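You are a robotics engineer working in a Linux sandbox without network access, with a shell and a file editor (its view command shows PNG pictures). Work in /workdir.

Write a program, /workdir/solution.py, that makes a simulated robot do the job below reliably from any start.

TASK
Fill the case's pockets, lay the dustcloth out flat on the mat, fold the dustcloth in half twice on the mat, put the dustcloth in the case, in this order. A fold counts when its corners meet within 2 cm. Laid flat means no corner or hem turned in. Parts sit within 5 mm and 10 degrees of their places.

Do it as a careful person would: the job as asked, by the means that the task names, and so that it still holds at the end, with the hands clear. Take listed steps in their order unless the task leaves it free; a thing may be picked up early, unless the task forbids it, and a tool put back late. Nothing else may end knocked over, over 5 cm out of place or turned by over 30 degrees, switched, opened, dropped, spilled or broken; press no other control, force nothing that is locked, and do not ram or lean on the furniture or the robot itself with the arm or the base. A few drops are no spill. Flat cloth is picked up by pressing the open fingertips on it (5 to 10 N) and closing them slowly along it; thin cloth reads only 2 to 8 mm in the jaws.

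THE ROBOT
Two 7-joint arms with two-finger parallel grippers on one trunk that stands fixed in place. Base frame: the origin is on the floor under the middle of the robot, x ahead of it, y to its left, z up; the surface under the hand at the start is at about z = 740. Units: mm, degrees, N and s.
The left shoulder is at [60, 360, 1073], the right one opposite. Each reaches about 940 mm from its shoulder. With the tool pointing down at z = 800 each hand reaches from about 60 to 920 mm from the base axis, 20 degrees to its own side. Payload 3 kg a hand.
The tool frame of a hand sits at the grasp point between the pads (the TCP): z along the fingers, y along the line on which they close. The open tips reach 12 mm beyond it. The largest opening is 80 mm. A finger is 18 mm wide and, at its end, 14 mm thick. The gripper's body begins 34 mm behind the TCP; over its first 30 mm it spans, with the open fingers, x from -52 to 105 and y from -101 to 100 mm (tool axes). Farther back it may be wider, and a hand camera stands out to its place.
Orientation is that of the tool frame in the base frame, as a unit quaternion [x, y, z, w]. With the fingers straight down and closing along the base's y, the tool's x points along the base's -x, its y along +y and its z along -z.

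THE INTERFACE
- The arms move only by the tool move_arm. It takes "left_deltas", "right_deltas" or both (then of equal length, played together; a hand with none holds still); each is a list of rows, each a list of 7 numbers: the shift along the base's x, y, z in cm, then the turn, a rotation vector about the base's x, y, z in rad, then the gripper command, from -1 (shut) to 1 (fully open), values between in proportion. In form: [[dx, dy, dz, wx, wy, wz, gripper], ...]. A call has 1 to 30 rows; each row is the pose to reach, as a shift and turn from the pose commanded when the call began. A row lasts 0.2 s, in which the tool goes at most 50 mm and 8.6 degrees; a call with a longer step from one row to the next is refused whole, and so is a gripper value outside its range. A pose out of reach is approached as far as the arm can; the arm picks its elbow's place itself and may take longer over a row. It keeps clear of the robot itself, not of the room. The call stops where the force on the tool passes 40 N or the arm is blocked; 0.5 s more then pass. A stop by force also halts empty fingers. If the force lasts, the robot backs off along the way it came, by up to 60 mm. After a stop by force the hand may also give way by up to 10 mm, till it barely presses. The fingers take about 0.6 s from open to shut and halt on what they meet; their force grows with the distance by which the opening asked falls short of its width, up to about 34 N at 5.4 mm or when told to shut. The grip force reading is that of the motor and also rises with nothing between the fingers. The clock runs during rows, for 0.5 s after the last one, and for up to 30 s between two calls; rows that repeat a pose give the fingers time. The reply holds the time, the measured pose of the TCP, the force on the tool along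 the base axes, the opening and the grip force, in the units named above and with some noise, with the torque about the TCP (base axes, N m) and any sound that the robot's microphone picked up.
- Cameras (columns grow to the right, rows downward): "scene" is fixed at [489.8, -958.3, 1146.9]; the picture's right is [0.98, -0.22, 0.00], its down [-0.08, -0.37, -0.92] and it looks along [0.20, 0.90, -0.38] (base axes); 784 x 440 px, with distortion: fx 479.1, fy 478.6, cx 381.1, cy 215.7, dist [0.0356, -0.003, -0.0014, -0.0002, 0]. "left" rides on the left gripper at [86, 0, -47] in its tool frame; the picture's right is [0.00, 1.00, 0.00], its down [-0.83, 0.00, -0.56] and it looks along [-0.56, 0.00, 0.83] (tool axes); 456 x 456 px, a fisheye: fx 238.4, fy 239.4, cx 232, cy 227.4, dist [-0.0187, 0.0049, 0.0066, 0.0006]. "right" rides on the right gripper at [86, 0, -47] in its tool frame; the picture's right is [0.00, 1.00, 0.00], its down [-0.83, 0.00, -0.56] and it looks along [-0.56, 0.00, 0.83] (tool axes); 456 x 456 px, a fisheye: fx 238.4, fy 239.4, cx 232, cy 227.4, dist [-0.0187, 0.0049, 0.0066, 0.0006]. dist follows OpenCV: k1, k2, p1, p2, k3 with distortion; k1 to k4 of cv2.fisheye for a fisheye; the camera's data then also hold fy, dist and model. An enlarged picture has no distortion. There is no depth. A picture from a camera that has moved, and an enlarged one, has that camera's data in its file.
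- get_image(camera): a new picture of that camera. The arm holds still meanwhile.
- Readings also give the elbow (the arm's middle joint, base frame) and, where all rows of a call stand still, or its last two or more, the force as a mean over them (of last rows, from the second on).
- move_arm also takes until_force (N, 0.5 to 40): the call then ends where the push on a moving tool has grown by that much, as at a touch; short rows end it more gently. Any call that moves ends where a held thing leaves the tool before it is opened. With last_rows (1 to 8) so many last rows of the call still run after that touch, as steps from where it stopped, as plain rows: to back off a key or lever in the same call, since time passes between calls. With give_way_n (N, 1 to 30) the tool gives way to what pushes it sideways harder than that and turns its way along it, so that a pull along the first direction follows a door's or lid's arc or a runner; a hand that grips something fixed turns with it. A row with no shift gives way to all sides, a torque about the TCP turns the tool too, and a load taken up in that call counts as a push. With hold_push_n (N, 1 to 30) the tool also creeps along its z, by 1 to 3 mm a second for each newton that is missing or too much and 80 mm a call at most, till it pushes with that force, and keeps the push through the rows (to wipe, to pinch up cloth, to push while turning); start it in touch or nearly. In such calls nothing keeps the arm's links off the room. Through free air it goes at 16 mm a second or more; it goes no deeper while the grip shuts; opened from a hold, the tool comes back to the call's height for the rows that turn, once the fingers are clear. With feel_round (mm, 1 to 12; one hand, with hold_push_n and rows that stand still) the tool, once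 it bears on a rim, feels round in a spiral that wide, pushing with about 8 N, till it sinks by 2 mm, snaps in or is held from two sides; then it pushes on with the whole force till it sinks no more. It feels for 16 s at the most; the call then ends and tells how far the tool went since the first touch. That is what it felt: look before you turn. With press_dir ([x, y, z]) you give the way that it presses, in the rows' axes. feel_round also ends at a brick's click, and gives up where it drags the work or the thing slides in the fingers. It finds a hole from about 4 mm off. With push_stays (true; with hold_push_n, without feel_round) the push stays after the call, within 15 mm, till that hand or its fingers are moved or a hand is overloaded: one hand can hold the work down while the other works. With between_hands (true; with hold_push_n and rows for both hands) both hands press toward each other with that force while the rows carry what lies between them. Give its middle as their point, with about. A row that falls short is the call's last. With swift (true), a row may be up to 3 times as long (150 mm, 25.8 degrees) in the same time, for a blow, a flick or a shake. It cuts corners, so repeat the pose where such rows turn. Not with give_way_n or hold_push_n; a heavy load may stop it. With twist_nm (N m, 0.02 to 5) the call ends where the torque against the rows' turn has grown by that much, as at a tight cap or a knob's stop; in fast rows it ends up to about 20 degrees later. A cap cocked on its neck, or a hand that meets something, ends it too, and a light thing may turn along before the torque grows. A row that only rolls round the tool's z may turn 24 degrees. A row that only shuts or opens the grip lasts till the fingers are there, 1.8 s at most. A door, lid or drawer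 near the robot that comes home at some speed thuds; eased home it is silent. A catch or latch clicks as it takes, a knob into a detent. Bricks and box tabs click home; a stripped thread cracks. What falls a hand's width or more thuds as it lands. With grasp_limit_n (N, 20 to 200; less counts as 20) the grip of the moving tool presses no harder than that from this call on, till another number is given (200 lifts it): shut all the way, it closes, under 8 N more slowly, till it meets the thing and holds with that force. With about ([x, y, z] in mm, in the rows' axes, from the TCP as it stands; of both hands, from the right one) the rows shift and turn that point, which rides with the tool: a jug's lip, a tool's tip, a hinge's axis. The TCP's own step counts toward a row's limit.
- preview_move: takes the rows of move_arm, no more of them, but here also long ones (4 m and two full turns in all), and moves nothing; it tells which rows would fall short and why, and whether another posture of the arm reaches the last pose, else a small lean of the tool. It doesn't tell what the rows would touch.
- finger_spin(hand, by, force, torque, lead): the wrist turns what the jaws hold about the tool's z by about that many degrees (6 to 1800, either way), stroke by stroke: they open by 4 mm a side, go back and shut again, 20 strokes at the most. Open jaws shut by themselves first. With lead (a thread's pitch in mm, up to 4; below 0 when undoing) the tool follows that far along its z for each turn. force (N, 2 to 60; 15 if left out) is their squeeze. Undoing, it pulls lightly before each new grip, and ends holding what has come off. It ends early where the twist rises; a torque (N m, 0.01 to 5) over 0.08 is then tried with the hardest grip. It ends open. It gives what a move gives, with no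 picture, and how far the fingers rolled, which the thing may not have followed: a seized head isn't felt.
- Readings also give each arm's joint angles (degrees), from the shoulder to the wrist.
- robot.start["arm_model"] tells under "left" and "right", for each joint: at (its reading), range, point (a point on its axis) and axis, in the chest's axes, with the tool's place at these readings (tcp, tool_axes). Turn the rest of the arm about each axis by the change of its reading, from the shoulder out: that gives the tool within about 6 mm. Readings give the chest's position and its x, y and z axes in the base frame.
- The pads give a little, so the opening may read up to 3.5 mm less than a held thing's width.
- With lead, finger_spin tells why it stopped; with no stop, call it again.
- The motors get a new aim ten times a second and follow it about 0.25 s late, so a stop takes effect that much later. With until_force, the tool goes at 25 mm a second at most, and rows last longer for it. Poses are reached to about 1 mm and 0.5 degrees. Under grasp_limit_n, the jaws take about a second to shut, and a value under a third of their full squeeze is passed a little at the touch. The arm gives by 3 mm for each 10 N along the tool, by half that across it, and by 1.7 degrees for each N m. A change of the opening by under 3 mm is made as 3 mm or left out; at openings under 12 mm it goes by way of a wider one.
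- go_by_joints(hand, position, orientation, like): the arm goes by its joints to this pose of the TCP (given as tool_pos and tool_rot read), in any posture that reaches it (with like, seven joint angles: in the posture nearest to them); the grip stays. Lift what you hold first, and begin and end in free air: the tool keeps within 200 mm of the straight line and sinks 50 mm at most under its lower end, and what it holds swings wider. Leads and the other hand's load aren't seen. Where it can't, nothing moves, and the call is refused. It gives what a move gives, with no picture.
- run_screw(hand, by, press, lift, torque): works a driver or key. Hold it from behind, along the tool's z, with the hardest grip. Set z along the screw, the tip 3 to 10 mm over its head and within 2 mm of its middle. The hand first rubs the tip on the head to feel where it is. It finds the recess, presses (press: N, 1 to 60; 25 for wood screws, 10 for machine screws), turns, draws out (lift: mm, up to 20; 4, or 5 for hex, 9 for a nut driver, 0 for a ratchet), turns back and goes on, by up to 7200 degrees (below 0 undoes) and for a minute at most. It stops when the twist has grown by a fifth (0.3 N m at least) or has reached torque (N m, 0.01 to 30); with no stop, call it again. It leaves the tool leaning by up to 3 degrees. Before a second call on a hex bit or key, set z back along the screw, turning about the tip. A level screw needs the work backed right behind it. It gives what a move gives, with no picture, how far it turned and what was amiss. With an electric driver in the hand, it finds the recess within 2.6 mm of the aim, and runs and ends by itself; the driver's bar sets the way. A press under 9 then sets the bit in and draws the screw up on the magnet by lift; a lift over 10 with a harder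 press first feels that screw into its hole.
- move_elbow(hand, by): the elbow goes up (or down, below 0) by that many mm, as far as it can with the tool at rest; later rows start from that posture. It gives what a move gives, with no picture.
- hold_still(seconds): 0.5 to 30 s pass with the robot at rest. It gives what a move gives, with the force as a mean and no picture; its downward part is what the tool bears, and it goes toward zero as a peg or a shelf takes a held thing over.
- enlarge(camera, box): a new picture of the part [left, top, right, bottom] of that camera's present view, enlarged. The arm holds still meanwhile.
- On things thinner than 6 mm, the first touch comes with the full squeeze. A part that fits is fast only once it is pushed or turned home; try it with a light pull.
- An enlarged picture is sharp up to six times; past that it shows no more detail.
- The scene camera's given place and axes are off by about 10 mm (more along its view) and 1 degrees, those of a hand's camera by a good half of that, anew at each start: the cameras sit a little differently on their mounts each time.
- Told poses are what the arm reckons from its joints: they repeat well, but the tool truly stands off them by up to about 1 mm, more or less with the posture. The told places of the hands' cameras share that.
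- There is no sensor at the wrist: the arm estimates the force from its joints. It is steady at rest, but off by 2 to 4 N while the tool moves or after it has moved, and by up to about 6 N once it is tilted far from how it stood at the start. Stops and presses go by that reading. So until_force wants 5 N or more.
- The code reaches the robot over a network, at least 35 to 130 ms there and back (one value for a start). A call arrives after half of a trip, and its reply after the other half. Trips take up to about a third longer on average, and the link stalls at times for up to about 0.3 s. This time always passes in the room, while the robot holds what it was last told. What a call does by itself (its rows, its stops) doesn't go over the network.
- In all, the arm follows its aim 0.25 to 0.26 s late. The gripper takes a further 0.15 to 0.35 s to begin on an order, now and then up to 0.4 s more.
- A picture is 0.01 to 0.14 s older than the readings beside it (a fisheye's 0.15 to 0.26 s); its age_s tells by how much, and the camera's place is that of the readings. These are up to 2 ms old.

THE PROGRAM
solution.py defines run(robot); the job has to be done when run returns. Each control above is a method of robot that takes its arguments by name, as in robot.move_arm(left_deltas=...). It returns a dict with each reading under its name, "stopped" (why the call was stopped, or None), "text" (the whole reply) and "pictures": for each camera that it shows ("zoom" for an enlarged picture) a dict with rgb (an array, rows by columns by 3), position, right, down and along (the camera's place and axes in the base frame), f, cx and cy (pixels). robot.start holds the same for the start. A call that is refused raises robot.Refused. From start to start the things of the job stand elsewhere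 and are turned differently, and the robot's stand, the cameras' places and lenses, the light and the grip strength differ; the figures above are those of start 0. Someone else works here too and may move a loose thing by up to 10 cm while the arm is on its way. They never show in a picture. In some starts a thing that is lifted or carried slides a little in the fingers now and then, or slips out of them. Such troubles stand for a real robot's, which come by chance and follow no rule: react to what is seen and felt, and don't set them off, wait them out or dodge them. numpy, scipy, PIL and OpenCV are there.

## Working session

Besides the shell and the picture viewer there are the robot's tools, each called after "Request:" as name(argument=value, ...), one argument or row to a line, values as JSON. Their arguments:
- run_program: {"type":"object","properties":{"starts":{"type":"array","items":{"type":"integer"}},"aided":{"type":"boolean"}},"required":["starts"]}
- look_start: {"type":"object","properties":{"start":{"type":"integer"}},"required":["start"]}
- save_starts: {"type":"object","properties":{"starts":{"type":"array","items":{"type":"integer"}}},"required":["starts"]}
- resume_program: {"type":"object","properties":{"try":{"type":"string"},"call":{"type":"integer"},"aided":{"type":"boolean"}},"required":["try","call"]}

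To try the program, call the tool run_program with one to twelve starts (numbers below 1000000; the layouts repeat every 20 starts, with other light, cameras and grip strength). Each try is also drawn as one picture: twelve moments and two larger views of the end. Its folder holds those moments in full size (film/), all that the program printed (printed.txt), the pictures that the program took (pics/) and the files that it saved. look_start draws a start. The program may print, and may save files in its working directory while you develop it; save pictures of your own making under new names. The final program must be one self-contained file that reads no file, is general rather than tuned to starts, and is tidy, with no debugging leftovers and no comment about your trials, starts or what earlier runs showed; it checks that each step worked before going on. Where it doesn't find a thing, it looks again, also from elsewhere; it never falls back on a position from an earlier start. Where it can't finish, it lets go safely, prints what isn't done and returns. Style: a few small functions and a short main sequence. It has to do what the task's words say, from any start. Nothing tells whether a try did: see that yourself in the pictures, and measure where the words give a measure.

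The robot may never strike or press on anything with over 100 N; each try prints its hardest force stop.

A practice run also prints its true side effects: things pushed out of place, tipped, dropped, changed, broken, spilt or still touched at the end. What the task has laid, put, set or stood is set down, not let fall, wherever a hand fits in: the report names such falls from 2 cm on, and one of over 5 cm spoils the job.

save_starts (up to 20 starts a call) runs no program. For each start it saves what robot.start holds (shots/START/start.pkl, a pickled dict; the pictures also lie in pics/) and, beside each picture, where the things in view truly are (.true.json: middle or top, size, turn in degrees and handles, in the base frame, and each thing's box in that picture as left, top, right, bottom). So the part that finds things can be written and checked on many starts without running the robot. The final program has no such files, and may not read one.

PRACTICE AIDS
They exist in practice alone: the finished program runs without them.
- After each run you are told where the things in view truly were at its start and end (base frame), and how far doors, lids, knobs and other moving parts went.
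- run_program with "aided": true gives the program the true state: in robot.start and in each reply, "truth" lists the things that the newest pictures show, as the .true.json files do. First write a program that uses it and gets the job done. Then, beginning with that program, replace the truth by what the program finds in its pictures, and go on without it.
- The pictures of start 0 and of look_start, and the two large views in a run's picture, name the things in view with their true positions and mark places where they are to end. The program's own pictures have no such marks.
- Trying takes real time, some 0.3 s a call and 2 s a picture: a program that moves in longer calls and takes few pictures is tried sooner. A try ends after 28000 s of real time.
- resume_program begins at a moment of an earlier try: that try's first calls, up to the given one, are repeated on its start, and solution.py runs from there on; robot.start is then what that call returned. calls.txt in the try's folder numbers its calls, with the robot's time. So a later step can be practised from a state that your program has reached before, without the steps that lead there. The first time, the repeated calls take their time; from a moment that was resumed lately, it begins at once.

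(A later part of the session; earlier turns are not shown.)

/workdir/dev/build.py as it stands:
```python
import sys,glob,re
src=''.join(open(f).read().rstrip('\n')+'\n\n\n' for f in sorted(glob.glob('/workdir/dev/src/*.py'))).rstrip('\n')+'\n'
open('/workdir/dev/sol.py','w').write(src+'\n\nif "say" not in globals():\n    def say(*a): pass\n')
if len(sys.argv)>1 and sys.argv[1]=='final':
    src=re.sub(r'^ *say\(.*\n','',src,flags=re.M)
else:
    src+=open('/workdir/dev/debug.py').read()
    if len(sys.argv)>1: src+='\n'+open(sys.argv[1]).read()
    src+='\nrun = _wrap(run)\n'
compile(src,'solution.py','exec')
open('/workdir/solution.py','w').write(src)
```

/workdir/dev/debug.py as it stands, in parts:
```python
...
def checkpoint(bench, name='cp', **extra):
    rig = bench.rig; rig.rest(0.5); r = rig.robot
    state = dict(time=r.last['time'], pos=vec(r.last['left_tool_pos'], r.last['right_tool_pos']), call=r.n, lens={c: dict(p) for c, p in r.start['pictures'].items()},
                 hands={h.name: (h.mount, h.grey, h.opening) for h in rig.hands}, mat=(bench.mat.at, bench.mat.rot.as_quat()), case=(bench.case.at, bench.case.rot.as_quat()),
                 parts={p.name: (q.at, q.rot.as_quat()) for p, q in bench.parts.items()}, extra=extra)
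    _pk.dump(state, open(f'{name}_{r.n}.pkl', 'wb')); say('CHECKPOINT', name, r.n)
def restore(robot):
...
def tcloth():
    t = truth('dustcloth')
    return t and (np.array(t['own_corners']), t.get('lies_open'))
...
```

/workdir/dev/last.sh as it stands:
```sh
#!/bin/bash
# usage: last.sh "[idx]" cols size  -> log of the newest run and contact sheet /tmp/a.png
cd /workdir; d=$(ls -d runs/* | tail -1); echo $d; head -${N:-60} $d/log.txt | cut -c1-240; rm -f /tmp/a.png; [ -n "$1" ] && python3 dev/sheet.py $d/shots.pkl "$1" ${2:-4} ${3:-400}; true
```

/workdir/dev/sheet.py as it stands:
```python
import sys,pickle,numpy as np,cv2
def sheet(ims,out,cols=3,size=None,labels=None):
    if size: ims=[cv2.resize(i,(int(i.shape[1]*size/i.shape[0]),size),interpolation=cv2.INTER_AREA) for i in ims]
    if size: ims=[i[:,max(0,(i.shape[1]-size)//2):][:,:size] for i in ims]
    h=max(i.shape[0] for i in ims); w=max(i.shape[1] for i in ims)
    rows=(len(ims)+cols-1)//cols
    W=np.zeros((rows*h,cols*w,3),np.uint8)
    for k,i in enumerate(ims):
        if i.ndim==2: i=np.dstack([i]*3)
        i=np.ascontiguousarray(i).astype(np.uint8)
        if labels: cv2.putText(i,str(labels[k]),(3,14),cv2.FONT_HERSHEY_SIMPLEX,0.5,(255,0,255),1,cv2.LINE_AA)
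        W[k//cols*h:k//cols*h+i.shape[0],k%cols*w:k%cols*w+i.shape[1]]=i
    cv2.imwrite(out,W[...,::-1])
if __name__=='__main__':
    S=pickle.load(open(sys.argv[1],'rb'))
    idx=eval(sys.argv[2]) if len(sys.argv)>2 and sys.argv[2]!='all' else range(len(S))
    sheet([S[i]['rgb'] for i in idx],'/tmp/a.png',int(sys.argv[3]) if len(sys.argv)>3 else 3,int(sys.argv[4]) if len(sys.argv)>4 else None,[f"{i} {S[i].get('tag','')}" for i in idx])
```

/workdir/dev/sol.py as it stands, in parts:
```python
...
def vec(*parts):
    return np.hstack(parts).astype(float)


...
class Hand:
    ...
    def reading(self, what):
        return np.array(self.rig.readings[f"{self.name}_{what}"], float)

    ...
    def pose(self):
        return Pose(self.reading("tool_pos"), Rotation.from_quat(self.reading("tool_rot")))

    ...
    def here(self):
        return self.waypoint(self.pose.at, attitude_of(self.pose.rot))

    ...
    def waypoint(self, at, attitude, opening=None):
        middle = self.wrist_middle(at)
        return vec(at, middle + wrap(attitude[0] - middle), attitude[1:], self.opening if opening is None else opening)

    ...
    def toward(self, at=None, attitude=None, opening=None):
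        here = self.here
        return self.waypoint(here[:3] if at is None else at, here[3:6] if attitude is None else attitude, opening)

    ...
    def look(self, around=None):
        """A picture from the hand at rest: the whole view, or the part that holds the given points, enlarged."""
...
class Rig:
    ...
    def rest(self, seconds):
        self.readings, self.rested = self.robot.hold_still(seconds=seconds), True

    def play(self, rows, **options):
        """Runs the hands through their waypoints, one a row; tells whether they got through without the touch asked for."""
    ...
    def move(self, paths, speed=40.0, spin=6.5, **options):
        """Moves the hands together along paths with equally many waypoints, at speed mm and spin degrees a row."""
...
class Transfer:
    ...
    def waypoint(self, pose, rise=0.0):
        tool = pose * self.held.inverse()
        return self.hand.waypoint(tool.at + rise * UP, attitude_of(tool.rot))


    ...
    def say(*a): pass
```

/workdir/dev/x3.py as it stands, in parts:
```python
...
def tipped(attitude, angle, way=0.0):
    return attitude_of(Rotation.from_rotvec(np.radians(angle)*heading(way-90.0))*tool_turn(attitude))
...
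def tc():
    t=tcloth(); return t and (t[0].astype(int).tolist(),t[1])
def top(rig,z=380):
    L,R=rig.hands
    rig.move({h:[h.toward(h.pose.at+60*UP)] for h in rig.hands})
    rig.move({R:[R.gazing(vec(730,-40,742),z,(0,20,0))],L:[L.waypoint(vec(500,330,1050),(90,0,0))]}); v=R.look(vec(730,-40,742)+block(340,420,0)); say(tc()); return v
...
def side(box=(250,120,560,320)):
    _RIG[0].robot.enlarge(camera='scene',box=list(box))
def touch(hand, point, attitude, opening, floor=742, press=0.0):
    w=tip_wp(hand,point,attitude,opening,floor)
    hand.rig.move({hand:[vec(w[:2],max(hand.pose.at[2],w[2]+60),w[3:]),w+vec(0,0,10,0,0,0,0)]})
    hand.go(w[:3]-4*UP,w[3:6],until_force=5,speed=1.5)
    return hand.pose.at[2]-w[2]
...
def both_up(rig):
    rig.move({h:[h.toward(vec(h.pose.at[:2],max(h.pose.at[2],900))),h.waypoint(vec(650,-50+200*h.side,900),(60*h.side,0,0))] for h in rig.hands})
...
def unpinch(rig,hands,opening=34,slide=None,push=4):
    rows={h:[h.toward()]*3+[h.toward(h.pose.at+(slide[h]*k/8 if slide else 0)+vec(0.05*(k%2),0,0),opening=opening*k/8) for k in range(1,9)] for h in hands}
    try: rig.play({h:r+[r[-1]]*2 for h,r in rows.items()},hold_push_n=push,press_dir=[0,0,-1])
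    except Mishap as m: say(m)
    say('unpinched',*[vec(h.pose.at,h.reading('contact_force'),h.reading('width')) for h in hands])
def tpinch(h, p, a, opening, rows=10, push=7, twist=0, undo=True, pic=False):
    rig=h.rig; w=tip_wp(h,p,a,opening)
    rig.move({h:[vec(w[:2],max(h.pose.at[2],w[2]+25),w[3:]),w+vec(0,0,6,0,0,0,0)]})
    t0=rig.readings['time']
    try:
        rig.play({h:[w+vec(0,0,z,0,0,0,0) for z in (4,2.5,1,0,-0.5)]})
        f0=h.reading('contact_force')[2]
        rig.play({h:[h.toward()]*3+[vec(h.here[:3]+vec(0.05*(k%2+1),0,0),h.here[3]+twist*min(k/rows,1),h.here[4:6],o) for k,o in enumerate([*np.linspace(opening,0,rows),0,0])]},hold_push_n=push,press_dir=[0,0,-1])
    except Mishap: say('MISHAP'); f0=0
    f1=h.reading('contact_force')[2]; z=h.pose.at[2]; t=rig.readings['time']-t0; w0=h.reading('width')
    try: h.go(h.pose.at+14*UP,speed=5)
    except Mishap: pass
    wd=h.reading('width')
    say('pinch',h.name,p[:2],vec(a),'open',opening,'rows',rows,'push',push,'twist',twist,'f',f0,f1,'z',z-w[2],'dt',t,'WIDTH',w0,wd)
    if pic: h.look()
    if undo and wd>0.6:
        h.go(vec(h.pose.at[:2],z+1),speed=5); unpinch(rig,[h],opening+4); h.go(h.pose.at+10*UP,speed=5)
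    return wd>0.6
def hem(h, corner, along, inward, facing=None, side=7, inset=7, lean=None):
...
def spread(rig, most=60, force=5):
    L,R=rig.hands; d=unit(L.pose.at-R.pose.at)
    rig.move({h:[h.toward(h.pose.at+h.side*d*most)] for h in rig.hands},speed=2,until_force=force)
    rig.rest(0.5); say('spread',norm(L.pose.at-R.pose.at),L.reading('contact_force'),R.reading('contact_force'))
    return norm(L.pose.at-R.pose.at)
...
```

Request:
resume_program(
  try="024_start4",
  call=301,
  aided=true,
)

```text
start 4: the program ran to its end; ended at 541 s after 32 calls; force stops 0; side effects: none; picture: runs/032_start4/film.png
truly, at the start (base frame, mm): grease pot middle [625.0, 47.0, 763.0], turned 94.0 degrees; thread lock bottle middle [718.0, 119.0, 782.0], turned 86.0 degrees; tape roll middle [808.0, -160.0, 754.0], turned -58.0 degrees; wax stick middle [802.0, 55.0, 773.0], turned -166.0 degrees; bit box middle [664.0, -173.0, 756.0], turned 96.0 degrees; short screwdriver middle [761.0, -34.0, 756.0], turned -142.0 degrees; dustcloth middle [804.0, 258.0, 764.0], its own corners [[733.0, 298.0, 741.0], [778.0, 188.0, 740.0], [819.0, 167.0, 741.0], [877.0, 369.0, 743.0]], 24% lying open; mat top [745.0, -50.0, 742.0], turned -90.0 degrees; case top [676.0, -410.0, 744.0], turned -90.0 degrees
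truly, at the end (base frame, mm): grease pot middle [888.0, -325.0, 793.0], turned 45.0 degrees; thread lock bottle middle [894.0, -399.0, 812.0], turned 52.0 degrees; tape roll middle [814.0, -332.0, 784.0], turned -87.0 degrees; wax stick middle [814.0, -404.0, 803.0], turned 169.0 degrees; bit box middle [812.0, -482.0, 786.0], turned 90.0 degrees; short screwdriver middle [891.0, -480.0, 794.0], turned 135.0 degrees; dustcloth middle [696.0, -11.0, 745.0], its own corners [[822.0, 175.0, 741.0], [843.0, -179.0, 744.0], [550.0, -178.0, 741.0], [588.0, 129.0, 743.0]], 88% lying open; mat top [745.0, -50.0, 742.0], turned -90.0 degrees; case top [676.0, -410.0, 744.0], turned -90.0 degrees; leaflet middle [1067.0, -87.0, 873.0], turned -91.0 degrees
```

```bash
cd /workdir; dev/last.sh all 4 400
```

```text
runs/032_start4
restored /workdir/runs/024_start4/cpx_301.pkl 0.331662479035534
[307 t500.5] pinch left [628.  98.] [90.  0.  0.] open 44 rows 11 push 9 twist 0 f 3.7 9.4 z 1.5 dt 6.9 WIDTH 2.6 2.3
[312 t510.7] pinch right [ 610.2 -218. ] [275.   8.   0.] open 44 rows 11 push 9 twist 0 f 4.3 7.7 z 1.3 dt 6.0 WIDTH 1.7 1.7
[318 t520.0] spread 328.1 [-0.1 -1.6  0.2] [ 2.4  2.4 -0.5]
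[320 t521.6] ([[752, 153, 843], [776, -180, 832], [736, -188, 1046], [744, 129, 1042]], 0.17)
[321 t522.7] CHECKPOINT cpx 321
[323 t528.9] ([[825, 173, 741], [843, -181, 744], [588, -171, 743], [595, 128, 743]], 0.83)
[327 t531.3] CHECKPOINT cpx 327
[328 t534.5] unpinched [582.4 134.8 755.1   0.9   0.8   8.1  48.5] [ 582.8 -191.1  755.4    8.     0.6    6.2   48.2]
[332 t540.0] ([[822, 175, 741], [843, -179, 744], [550, -178, 741], [588, 129, 743]], 0.88)
[333 t541.2] CHECKPOINT cpx 333
real 93 cpu 1
```

View /tmp/a.png

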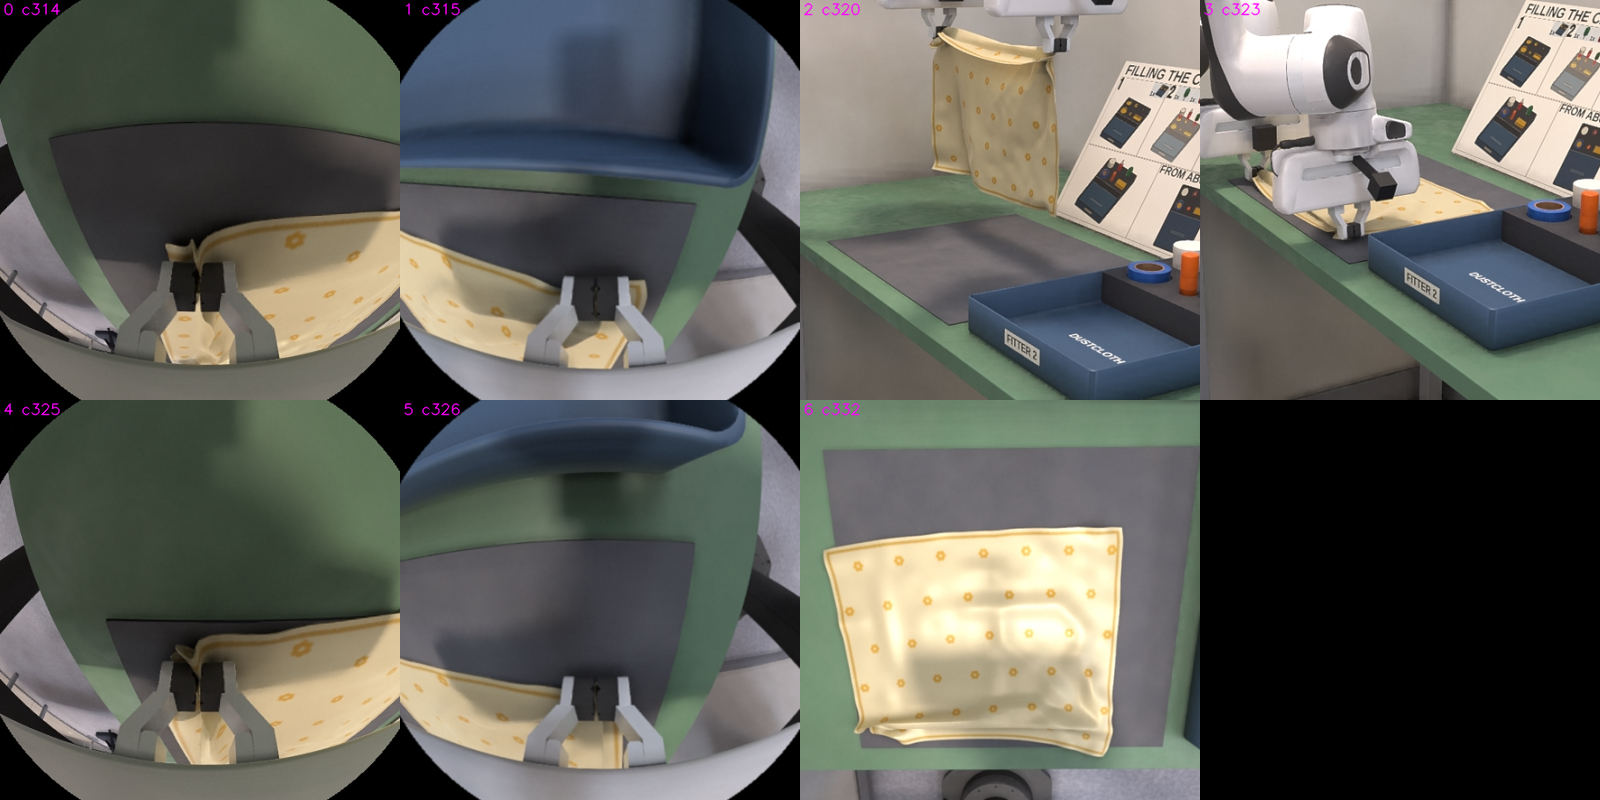

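```bash
cd /workdir && cat dev/xp.py > dev/x3.py; cat >> dev/x3.py <<'E'
VERBOSE=100
def run(robot):
    bench=restore(robot); rig=bench.rig; L,R=rig.hands
    both_up(rig); c=tcloth()[0]
    hem(L,c[0],187,-83,lean=0,inset=10); hem(R,c[1],180,90,lean=0,inset=10)
    L.look(); R.look()
    Y={L:-28+160,R:-28-160}; A={h:(90*h.side,0,0) for h in rig.hands}
    rig.move({h:[h.toward(vec(700,Y[h],900),A[h]),h.toward(vec(760,Y[h],1070),A[h])] for h in rig.hands},speed=20)
    s=spread(rig); Y={h:-28+h.side*(s/2-2) for h in rig.hands}
    rig.rest(1.0); side((290,70,550,330)); say(tc())
    checkpoint(bench,'cpx')
    rig.move({h:[h.waypoint(vec(885,Y[h],1030),tipped(A[h],35)),h.waypoint(vec(875,Y[h],1000),tipped(A[h],30)),h.waypoint(vec(660,Y[h],785),A[h]),h.waypoint(vec(620,Y[h],762),(90*h.side,4-4*h.side,0))] for h in rig.hands},speed=20)
    side((290,110,550,370)); say(tc()); L.look(); R.look()
    checkpoint(bench,'cpx')
    rig.play({h:[h.toward(opening=o) for o in (20,40,60,60,60)] for h in rig.hands}); L.look(); R.look(); say(tc())
    rig.move({h:[h.toward(h.pose.at+[-70,0,0])] for h in rig.hands},speed=8); L.look(); R.look(); say(tc())
    top(rig)
    checkpoint(bench,'cpx')
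E
python3 dev/build.py dev/x3.py
```

```text
(no output)
```

Request:
resume_program(
  try="032_start4",
  call=333,
  aided=true,
)

```text
start 4: the program ran to its end; ended at 603 s after 39 calls; force stops 0; side effects: none; picture: runs/033_start4/film.png
truly, at the start (base frame, mm): grease pot middle [625.0, 47.0, 763.0], turned 94.0 degrees; thread lock bottle middle [718.0, 119.0, 782.0], turned 86.0 degrees; tape roll middle [808.0, -160.0, 754.0], turned -58.0 degrees; wax stick middle [802.0, 55.0, 773.0], turned -166.0 degrees; bit box middle [664.0, -173.0, 756.0], turned 96.0 degrees; short screwdriver middle [761.0, -34.0, 756.0], turned -142.0 degrees; dustcloth middle [804.0, 258.0, 764.0], its own corners [[733.0, 298.0, 741.0], [778.0, 188.0, 740.0], [819.0, 167.0, 741.0], [877.0, 369.0, 743.0]], 24% lying open; mat top [745.0, -50.0, 742.0], turned -90.0 degrees; case top [676.0, -410.0, 744.0], turned -90.0 degrees
truly, at the end (base frame, mm): grease pot middle [888.0, -325.0, 793.0], turned 45.0 degrees; thread lock bottle middle [894.0, -399.0, 812.0], turned 52.0 degrees; tape roll middle [814.0, -332.0, 784.0], turned -87.0 degrees; wax stick middle [814.0, -404.0, 803.0], turned 169.0 degrees; bit box middle [812.0, -482.0, 786.0], turned 90.0 degrees; short screwdriver middle [891.0, -480.0, 794.0], turned 135.0 degrees; dustcloth middle [726.0, -31.0, 743.0], its own corners [[634.0, 148.0, 744.0], [633.0, -205.0, 747.0], [866.0, -209.0, 750.0], [865.0, 137.0, 744.0]], 89% lying open; mat top [745.0, -50.0, 742.0], turned -90.0 degrees; case top [676.0, -410.0, 744.0], turned -90.0 degrees; leaflet middle [1067.0, -87.0, 873.0], turned -91.0 degrees
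```

```bash
cd /workdir; dev/last.sh all 4 400
```

```text
runs/033_start4
restored /workdir/runs/032_start4/cpx_333.pkl 0.3872983346207509
[339 t556.7] pinch left [794.4 161.5] [97.  0.  0.] open 44 rows 11 push 9 twist 0 f 4.9 8.7 z 0.8 dt 7.3 WIDTH 2.0 2.0
   [stop] 343 stopped in row 12 (right hand): the held thing left the tool; the commanded pose is now the measured [-0.9, 0.7, -0.3] [1.4, -0.1, 0.5]
[343 t567.1] MISHAP
[344 t569.0] pinch right [ 814. -169.] [270.   0.   0.] open 44 rows 11 push 9 twist 0 f 0 0.5 z 1.5 dt 6.5 WIDTH 7.9 2.0
[350 t577.7] spread 339.6 [-1.4 -2.3  0.5] [ 1.9 -0.2 -0.4]
[352 t579.3] ([[764, 151, 1043], [766, -207, 1044], [761, -199, 805], [765, 138, 811]], 0.06)
[353 t580.4] CHECKPOINT cpx 353
[355 t586.6] ([[633, 148, 744], [634, -208, 745], [866, -209, 750], [865, 137, 744]], 0.86)
[359 t589.0] CHECKPOINT cpx 359
[363 t592.4] ([[634, 148, 744], [633, -205, 747], [866, -209, 750], [865, 137, 744]], 0.89)
[367 t596.0] ([[634, 148, 744], [633, -205, 747], [866, -209, 750], [865, 137, 744]], 0.89)
[371 t602.1] ([[634, 148, 744], [633, -205, 747], [866, -209, 750], [865, 137, 744]], 0.89)
[372 t603.3] CHECKPOINT cpx 372
real 95 cpu 1
```

View /tmp/a.png

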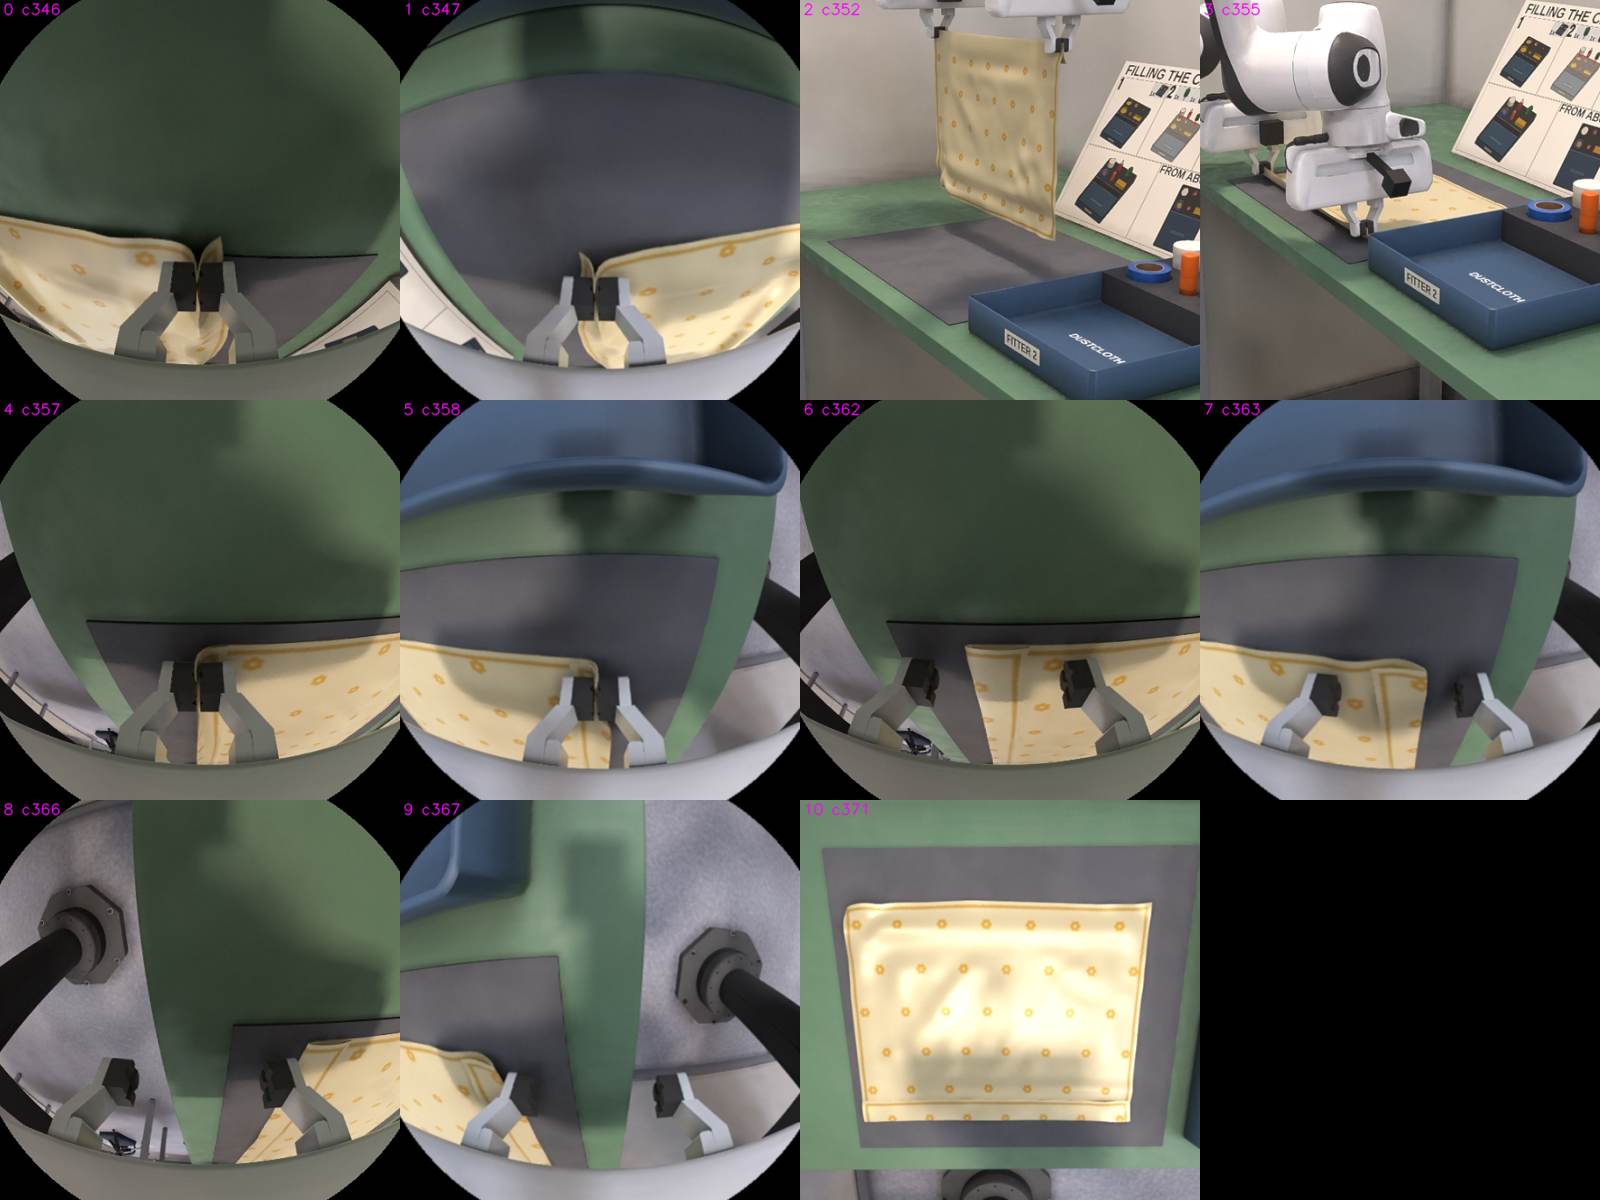

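```bash
cd /workdir
cat dev/xp.py > dev/x3.py; cat >> dev/x3.py <<'E'
VERBOSE=100
def run(robot):
    bench=restore(robot); rig=bench.rig; L,R=rig.hands
    both_up(rig); c=tcloth()[0]
    for h,i,x in ((L,0,627),(R,1,627)):
        say(touch(h,vec(x,c[i][1]-h.side*25,742),(90*h.side,4-4*h.side,0),0))
    for k in range(3):
        try: rig.move({h:[h.toward(h.pose.at+[-22,0,0])] for h in rig.hands},speed=3,hold_push_n=4,press_dir=[0,0,-1])
        except Mishap as m: say(m)
        L.look(); R.look(); say(tc(),L.reading('contact_force'),R.reading('contact_force'),L.pose.at,R.pose.at)
    top(rig)
    checkpoint(bench,'cpx')
E
python3 dev/build.py dev/x3.py
```

```text
(no output)
```

Request:
resume_program(
  try="033_start4",
  call=372,
  aided=true,
)

```text
start 4: the program ran to its end; ended at 633 s after 22 calls; force stops 0; side effects: none; picture: runs/034_start4/film.png
truly, at the start (base frame, mm): grease pot middle [625.0, 47.0, 763.0], turned 94.0 degrees; thread lock bottle middle [718.0, 119.0, 782.0], turned 86.0 degrees; tape roll middle [808.0, -160.0, 754.0], turned -58.0 degrees; wax stick middle [802.0, 55.0, 773.0], turned -166.0 degrees; bit box middle [664.0, -173.0, 756.0], turned 96.0 degrees; short screwdriver middle [761.0, -34.0, 756.0], turned -142.0 degrees; dustcloth middle [804.0, 258.0, 764.0], its own corners [[733.0, 298.0, 741.0], [778.0, 188.0, 740.0], [819.0, 167.0, 741.0], [877.0, 369.0, 743.0]], 24% lying open; mat top [745.0, -50.0, 742.0], turned -90.0 degrees; case top [676.0, -410.0, 744.0], turned -90.0 degrees
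truly, at the end (base frame, mm): grease pot middle [888.0, -325.0, 793.0], turned 45.0 degrees; thread lock bottle middle [894.0, -399.0, 812.0], turned 52.0 degrees; tape roll middle [814.0, -332.0, 784.0], turned -87.0 degrees; wax stick middle [814.0, -404.0, 803.0], turned 169.0 degrees; bit box middle [812.0, -482.0, 786.0], turned 90.0 degrees; short screwdriver middle [891.0, -480.0, 794.0], turned 135.0 degrees; dustcloth middle [681.0, -28.0, 743.0], its own corners [[579.0, 147.0, 745.0], [592.0, -202.0, 745.0], [827.0, -199.0, 751.0], [812.0, 146.0, 744.0]], 90% lying open; mat top [745.0, -50.0, 742.0], turned -90.0 degrees; case top [676.0, -410.0, 744.0], turned -90.0 degrees; leaflet middle [1067.0, -87.0, 873.0], turned -91.0 degrees
```

```bash
cd /workdir; dev/last.sh all 4 400
```

```text
runs/034_start4
restored /workdir/runs/033_start4/cpx_372.pkl 0.2645751311064252
[375 t611.8] 1.7
[377 t616.3] 1.7
[381 t619.6] ([[618, 145, 752], [621, -201, 749], [860, -206, 750], [856, 140, 744]], 0.9) [2.3 1.6 3.8] [ 4.9 -0.4  5.3] [607.  123.2 756.1] [ 606.2 -177.6  757.1]
[385 t623.0] ([[596, 145, 752], [599, -201, 749], [837, -207, 750], [833, 140, 744]], 0.9) [ 3.4 -0.1  3.3] [ 4.7 -0.9  4.8] [584.4 122.7 756.1] [ 584.  -177.8  757. ]
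[389 t626.3] ([[574, 145, 752], [591, -202, 747], [827, -199, 751], [812, 146, 744]], 0.9) [ 4.4 -0.7  4.1] [ 4.4 -2.2  4. ] [562.6 123.2 755.9] [ 561.7 -177.8  757. ]
[393 t632.1] ([[579, 147, 745], [592, -202, 745], [827, -199, 751], [812, 146, 744]], 0.9)
[394 t633.2] CHECKPOINT cpx 394
real 47 cpu 1
```

View /tmp/a.png

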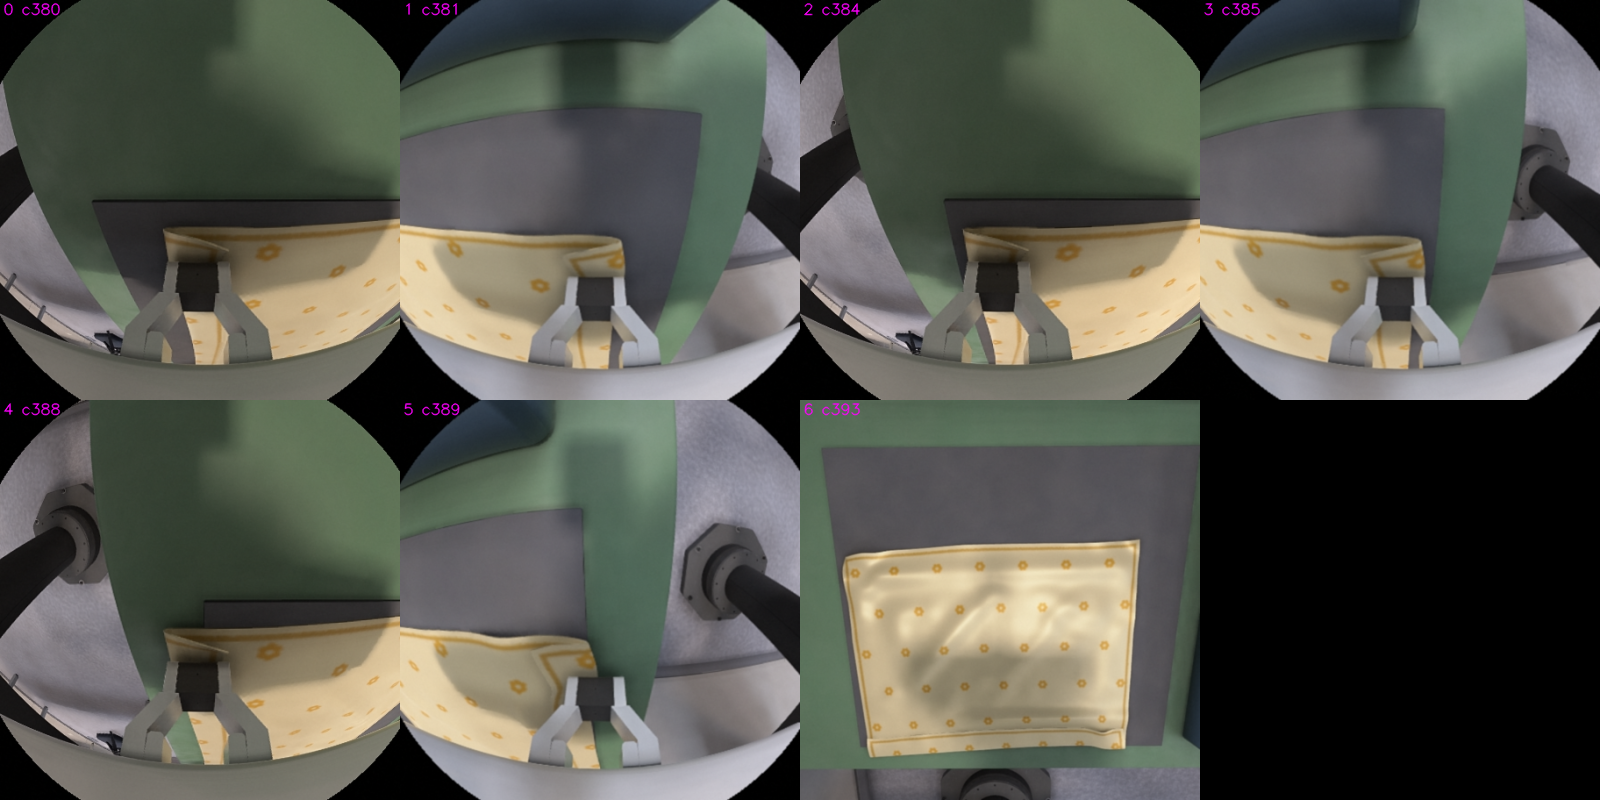

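```bash
cd /workdir
cat dev/xp.py > dev/x3.py; cat >> dev/x3.py <<'E'
VERBOSE=100
def run(robot):
    bench=restore(robot); rig=bench.rig; L,R=rig.hands
    both_up(rig); c=tcloth()[0]
    hem(L,c[3]+[2,4,0],180,-90,lean=0,inset=10,side=9); hem(R,c[2],180,90,lean=0,inset=10,side=9)
    L.look(); R.look()
    Y={L:-40+160,R:-40-160}; A={h:(90*h.side,0,0) for h in rig.hands}
    rig.move({h:[h.toward(vec(700,Y[h],900),A[h]),h.toward(vec(600,Y[h],1080),A[h])] for h in rig.hands},speed=20)
    s=spread(rig); Y={h:-40+h.side*(s/2-2) for h in rig.hands}
    rig.rest(1.0); side((200,70,460,330)); say(tc())
    rig.move({h:[h.toward(vec(600+d,Y[h],1080)) for d in (40,-40,40,-40,0)] for h in rig.hands},speed=45)
    rig.rest(1.0); side((200,70,460,330)); say(tc())
    checkpoint(bench,'cpx')
    rig.move({h:[h.waypoint(vec(535,Y[h],1040),A[h]),h.waypoint(vec(550,Y[h],1010),A[h]),h.waypoint(vec(775,Y[h],785),A[h]),h.waypoint(vec(805,Y[h],759),(90*h.side,0,0))] for h in rig.hands},speed=20)
    side((290,110,550,370)); say(tc()); L.look(); R.look()
    checkpoint(bench,'cpx')
    unpinch(rig,rig.hands,56,slide={h:vec(26,0,0) for h in rig.hands},push=5); top(rig)
    checkpoint(bench,'cpx')
E
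python3 dev/build.py dev/x3.py
```

```text
(no output)
```

Request:
resume_program(
  try="034_start4",
  call=394,
  aided=true,
)

```text
start 4: the program ran to its end; ended at 712 s after 40 calls; force stops 0; side effects: none; picture: runs/035_start4/film.png
truly, at the start (base frame, mm): grease pot middle [625.0, 47.0, 763.0], turned 94.0 degrees; thread lock bottle middle [718.0, 119.0, 782.0], turned 86.0 degrees; tape roll middle [808.0, -160.0, 754.0], turned -58.0 degrees; wax stick middle [802.0, 55.0, 773.0], turned -166.0 degrees; bit box middle [664.0, -173.0, 756.0], turned 96.0 degrees; short screwdriver middle [761.0, -34.0, 756.0], turned -142.0 degrees; dustcloth middle [804.0, 258.0, 764.0], its own corners [[733.0, 298.0, 741.0], [778.0, 188.0, 740.0], [819.0, 167.0, 741.0], [877.0, 369.0, 743.0]], 24% lying open; mat top [745.0, -50.0, 742.0], turned -90.0 degrees; case top [676.0, -410.0, 744.0], turned -90.0 degrees
truly, at the end (base frame, mm): grease pot middle [888.0, -325.0, 793.0], turned 45.0 degrees; thread lock bottle middle [894.0, -399.0, 812.0], turned 52.0 degrees; tape roll middle [814.0, -332.0, 784.0], turned -87.0 degrees; wax stick middle [814.0, -404.0, 803.0], turned 169.0 degrees; bit box middle [812.0, -482.0, 786.0], turned 90.0 degrees; short screwdriver middle [891.0, -480.0, 794.0], turned 135.0 degrees; dustcloth middle [704.0, -37.0, 744.0], its own corners [[570.0, 148.0, 743.0], [555.0, -205.0, 742.0], [795.0, -214.0, 743.0], [841.0, 129.0, 743.0]], 90% lying open; mat top [745.0, -50.0, 742.0], turned -90.0 degrees; case top [676.0, -410.0, 744.0], turned -90.0 degrees; leaflet middle [1067.0, -87.0, 873.0], turned -91.0 degrees
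```

```bash
cd /workdir; dev/last.sh all 4 400
```

```text
runs/035_start4
restored /workdir/runs/034_start4/cpx_394.pkl 0.47958315233129356
   [stop] 399 stopped in row 7 (left hand): the held thing left the tool; the commanded pose is now the measured o [0.9, -0.1, 2.4] [0.9, -2.2, 0.3]
[399 t644.9] MISHAP
[400 t646.5] pinch left [783. 140.] [90.  0.  0.] open 44 rows 11 push 9 twist 0 f 0 2.4 z 1.2 dt 4.1 WIDTH 28.1 0.0
[405 t661.0] pinch left [779. 140.] [90.  0.  0.] open 52 rows 13 push 10 twist 0 f 6.4 10.1 z 0.8 dt 11.1 WIDTH 8.9 8.2
[410 t677.1] pinch right [ 796. -189.] [270.   0.   0.] open 44 rows 11 push 9 twist 0 f 5.6 8.4 z 1.1 dt 11.7 WIDTH 2.0 2.0
[416 t685.9] spread 335.2 [ 0.4 -3.5  1. ] [ 2.1 -0.9  1.4]
[418 t687.4] ([[580, 142, 830], [588, -203, 818], [606, -220, 1053], [612, 131, 1051]], 0.08)
[421 t692.2] ([[589, 143, 829], [595, -205, 818], [609, -219, 1056], [611, 130, 1051]], 0.09)
[422 t693.4] CHECKPOINT cpx 422
[424 t699.5] ([[564, 145, 743], [554, -208, 742], [795, -214, 742], [816, 131, 743]], 0.88)
[428 t701.8] CHECKPOINT cpx 428
   [text] 429 ['left hand m can: row 9 (row 9: the arm is stretched; short by 0.0 mm and 0.0 degrees)']
[429 t704.7] unpinched [823.5 126.  755.5   1.5  -0.8   4.2  41.6] [ 824.6 -205.   756.1   -0.6   -2.     5.5   42.2]
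[433 t711.2] ([[570, 148, 743], [555, -205, 742], [795, -214, 743], [841, 129, 743]], 0.9)
[434 t712.3] CHECKPOINT cpx 434
real 136 cpu 1
```

View /tmp/a.png

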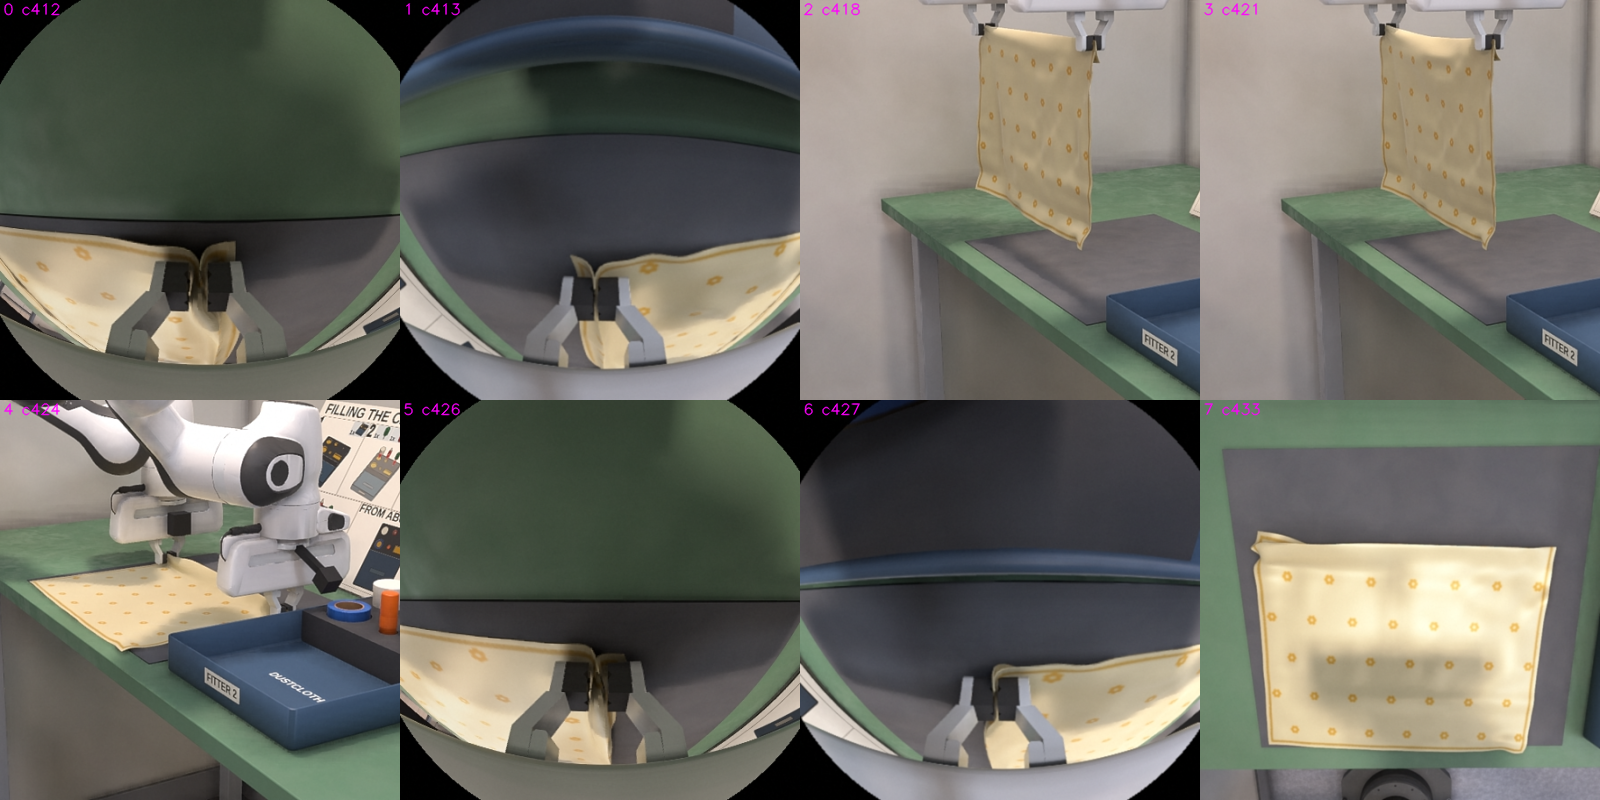

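```bash
cd /workdir
python3 - <<'E'
s=open('dev/xp.py').read()
s=s.replace("""        rig.play({h:[h.toward()]*3+[vec(h.here[:3]+vec(0.05*(k%2+1),0,0),h.here[3]+twist*min(k/rows,1),h.here[4:6],o) for k,o in enumerate([*np.linspace(opening,0,rows),0,0])]},hold_push_n=push,press_dir=[0,0,-1])
""","""        for n in range(4):
            op=min(opening,h.reading('width'))
            try:
                rig.play({h:[h.toward(opening=op)]*(3 if n==0 else 0)+[h.toward(h.pose.at+vec(0.05*(k%2+1),0,0),opening=o) for o,k in zip([*np.arange(op,0,-opening/rows),0,0],range(99))]},hold_push_n=push,press_dir=[0,0,-1]); break
            except Mishap as m:
                if 'left the tool' not in str(m): raise
""")
open('dev/xp.py','w').write(s)
E
cat dev/xp.py > dev/x3.py; cat >> dev/x3.py <<'E'
VERBOSE=100
def run(robot):
    bench=restore(robot); rig=bench.rig; L,R=rig.hands
    both_up(rig); c=tcloth()[0]
    hem(L,c[0],0,-90,lean=0,inset=10,side=9); hem(R,c[1],0,90,lean=6,inset=10,side=9)
    Y={L:-35+160,R:-35-160}; A={h:(90*h.side,0,0) for h in rig.hands}
    rig.move({h:[h.toward(vec(680,Y[h],900),A[h]),h.toward(vec(770,Y[h],1060),A[h])] for h in rig.hands},speed=20)
    s=spread(rig); Y={h:-35+h.side*(s/2-2) for h in rig.hands}
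    rig.rest(1.0); side((290,70,550,330)); say(tc())
    rig.move({h:[h.waypoint(vec(770,Y[h],1015),A[h]),h.waypoint(vec(535,Y[h],790),A[h]),h.waypoint(vec(485,Y[h],755),A[h])] for h in rig.hands},speed=20)
    side((200,110,460,370)); say(tc())
    checkpoint(bench,'cpx')
    rig.move({h:[h.toward(opening=50)]*3+[h.toward(h.pose.at+[-20,0,30],opening=50)] for h in rig.hands},speed=10)
    side((200,110,460,370)); top(rig); both_up(rig); c=tcloth()[0]
    far={L:c[3],R:c[2]}
    for h in rig.hands: say(touch(h,far[h]+[-25,-40*h.side,0],(0,22,0),0))
    goal={h:vec(885,-35+180*h.side,0) for h in rig.hands}
    rig.move({h:[h.toward(h.pose.at+(goal[h]-far[h])*[1,1,0])] for h in rig.hands},speed=8,hold_push_n=4,press_dir=[0,0,-1])
    top(rig)
    checkpoint(bench,'cpx')
E
python3 dev/build.py dev/x3.py
```

```text
(no output)
```

Request:
resume_program(
  try="035_start4",
  call=434,
  aided=true,
)

```text
start 4: the program ran to its end; ended at 807 s after 37 calls; force stops 0; side effects: none; picture: runs/036_start4/film.png
truly, at the start (base frame, mm): grease pot middle [625.0, 47.0, 763.0], turned 94.0 degrees; thread lock bottle middle [718.0, 119.0, 782.0], turned 86.0 degrees; tape roll middle [808.0, -160.0, 754.0], turned -58.0 degrees; wax stick middle [802.0, 55.0, 773.0], turned -166.0 degrees; bit box middle [664.0, -173.0, 756.0], turned 96.0 degrees; short screwdriver middle [761.0, -34.0, 756.0], turned -142.0 degrees; dustcloth middle [804.0, 258.0, 764.0], its own corners [[733.0, 298.0, 741.0], [778.0, 188.0, 740.0], [819.0, 167.0, 741.0], [877.0, 369.0, 743.0]], 24% lying open; mat top [745.0, -50.0, 742.0], turned -90.0 degrees; case top [676.0, -410.0, 744.0], turned -90.0 degrees
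truly, at the end (base frame, mm): grease pot middle [888.0, -325.0, 793.0], turned 45.0 degrees; thread lock bottle middle [894.0, -399.0, 812.0], turned 52.0 degrees; tape roll middle [814.0, -332.0, 784.0], turned -87.0 degrees; wax stick middle [814.0, -404.0, 803.0], turned 169.0 degrees; bit box middle [812.0, -482.0, 786.0], turned 90.0 degrees; short screwdriver middle [891.0, -480.0, 794.0], turned 135.0 degrees; dustcloth middle [724.0, -43.0, 743.0], its own corners [[568.0, 128.0, 745.0], [585.0, -222.0, 746.0], [877.0, -210.0, 748.0], [861.0, 140.0, 749.0]], 100% lying open; mat top [745.0, -50.0, 742.0], turned -90.0 degrees; case top [676.0, -410.0, 744.0], turned -90.0 degrees; leaflet middle [1067.0, -87.0, 873.0], turned -91.0 degrees
```

```bash
cd /workdir; dev/last.sh all 3 440
```

```text
runs/036_start4
restored /workdir/runs/035_start4/cpx_434.pkl 0.28284271247463555
[440 t731.0] pinch left [601. 138.] [90.  0.  0.] open 44 rows 11 push 9 twist 0 f 6.5 8.7 z 0.8 dt 10.6 WIDTH 2.0 2.0
   [stop] 444 stopped in row 10 (right hand): the held thing left the tool; the commanded pose is now the measured [0.5, 0.1, -0.1] [-0.5, -0.7, 0.6]
[446 t753.6] pinch right [ 586.  -199.5] [270.   6.   0.] open 44 rows 11 push 9 twist 0 f 6.5 8.7 z 0.9 dt 17.6 WIDTH 2.0 2.0
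[449 t761.5] spread 344.6 [ 0.  -2.8  0.2] [ 2.4  1.1 -0.9]
[451 t763.0] ([[764, 146, 1034], [766, -211, 1032], [771, -208, 797], [774, 141, 800]], 0.06)
[453 t768.6] ([[479, 145, 728], [481, -210, 727], [736, -210, 748], [735, 141, 749]], 0.89)
[454 t769.7] CHECKPOINT cpx 454
[460 t778.2] ([[520, 142, 655], [524, -204, 653], [733, -211, 748], [735, 141, 749]], 0.75)
[463 t788.2] 0.7
[465 t794.6] 0.9
[470 t805.7] ([[568, 128, 745], [585, -222, 746], [877, -210, 748], [861, 140, 749]], 1.0)
[471 t806.9] CHECKPOINT cpx 471
real 132 cpu 2
```

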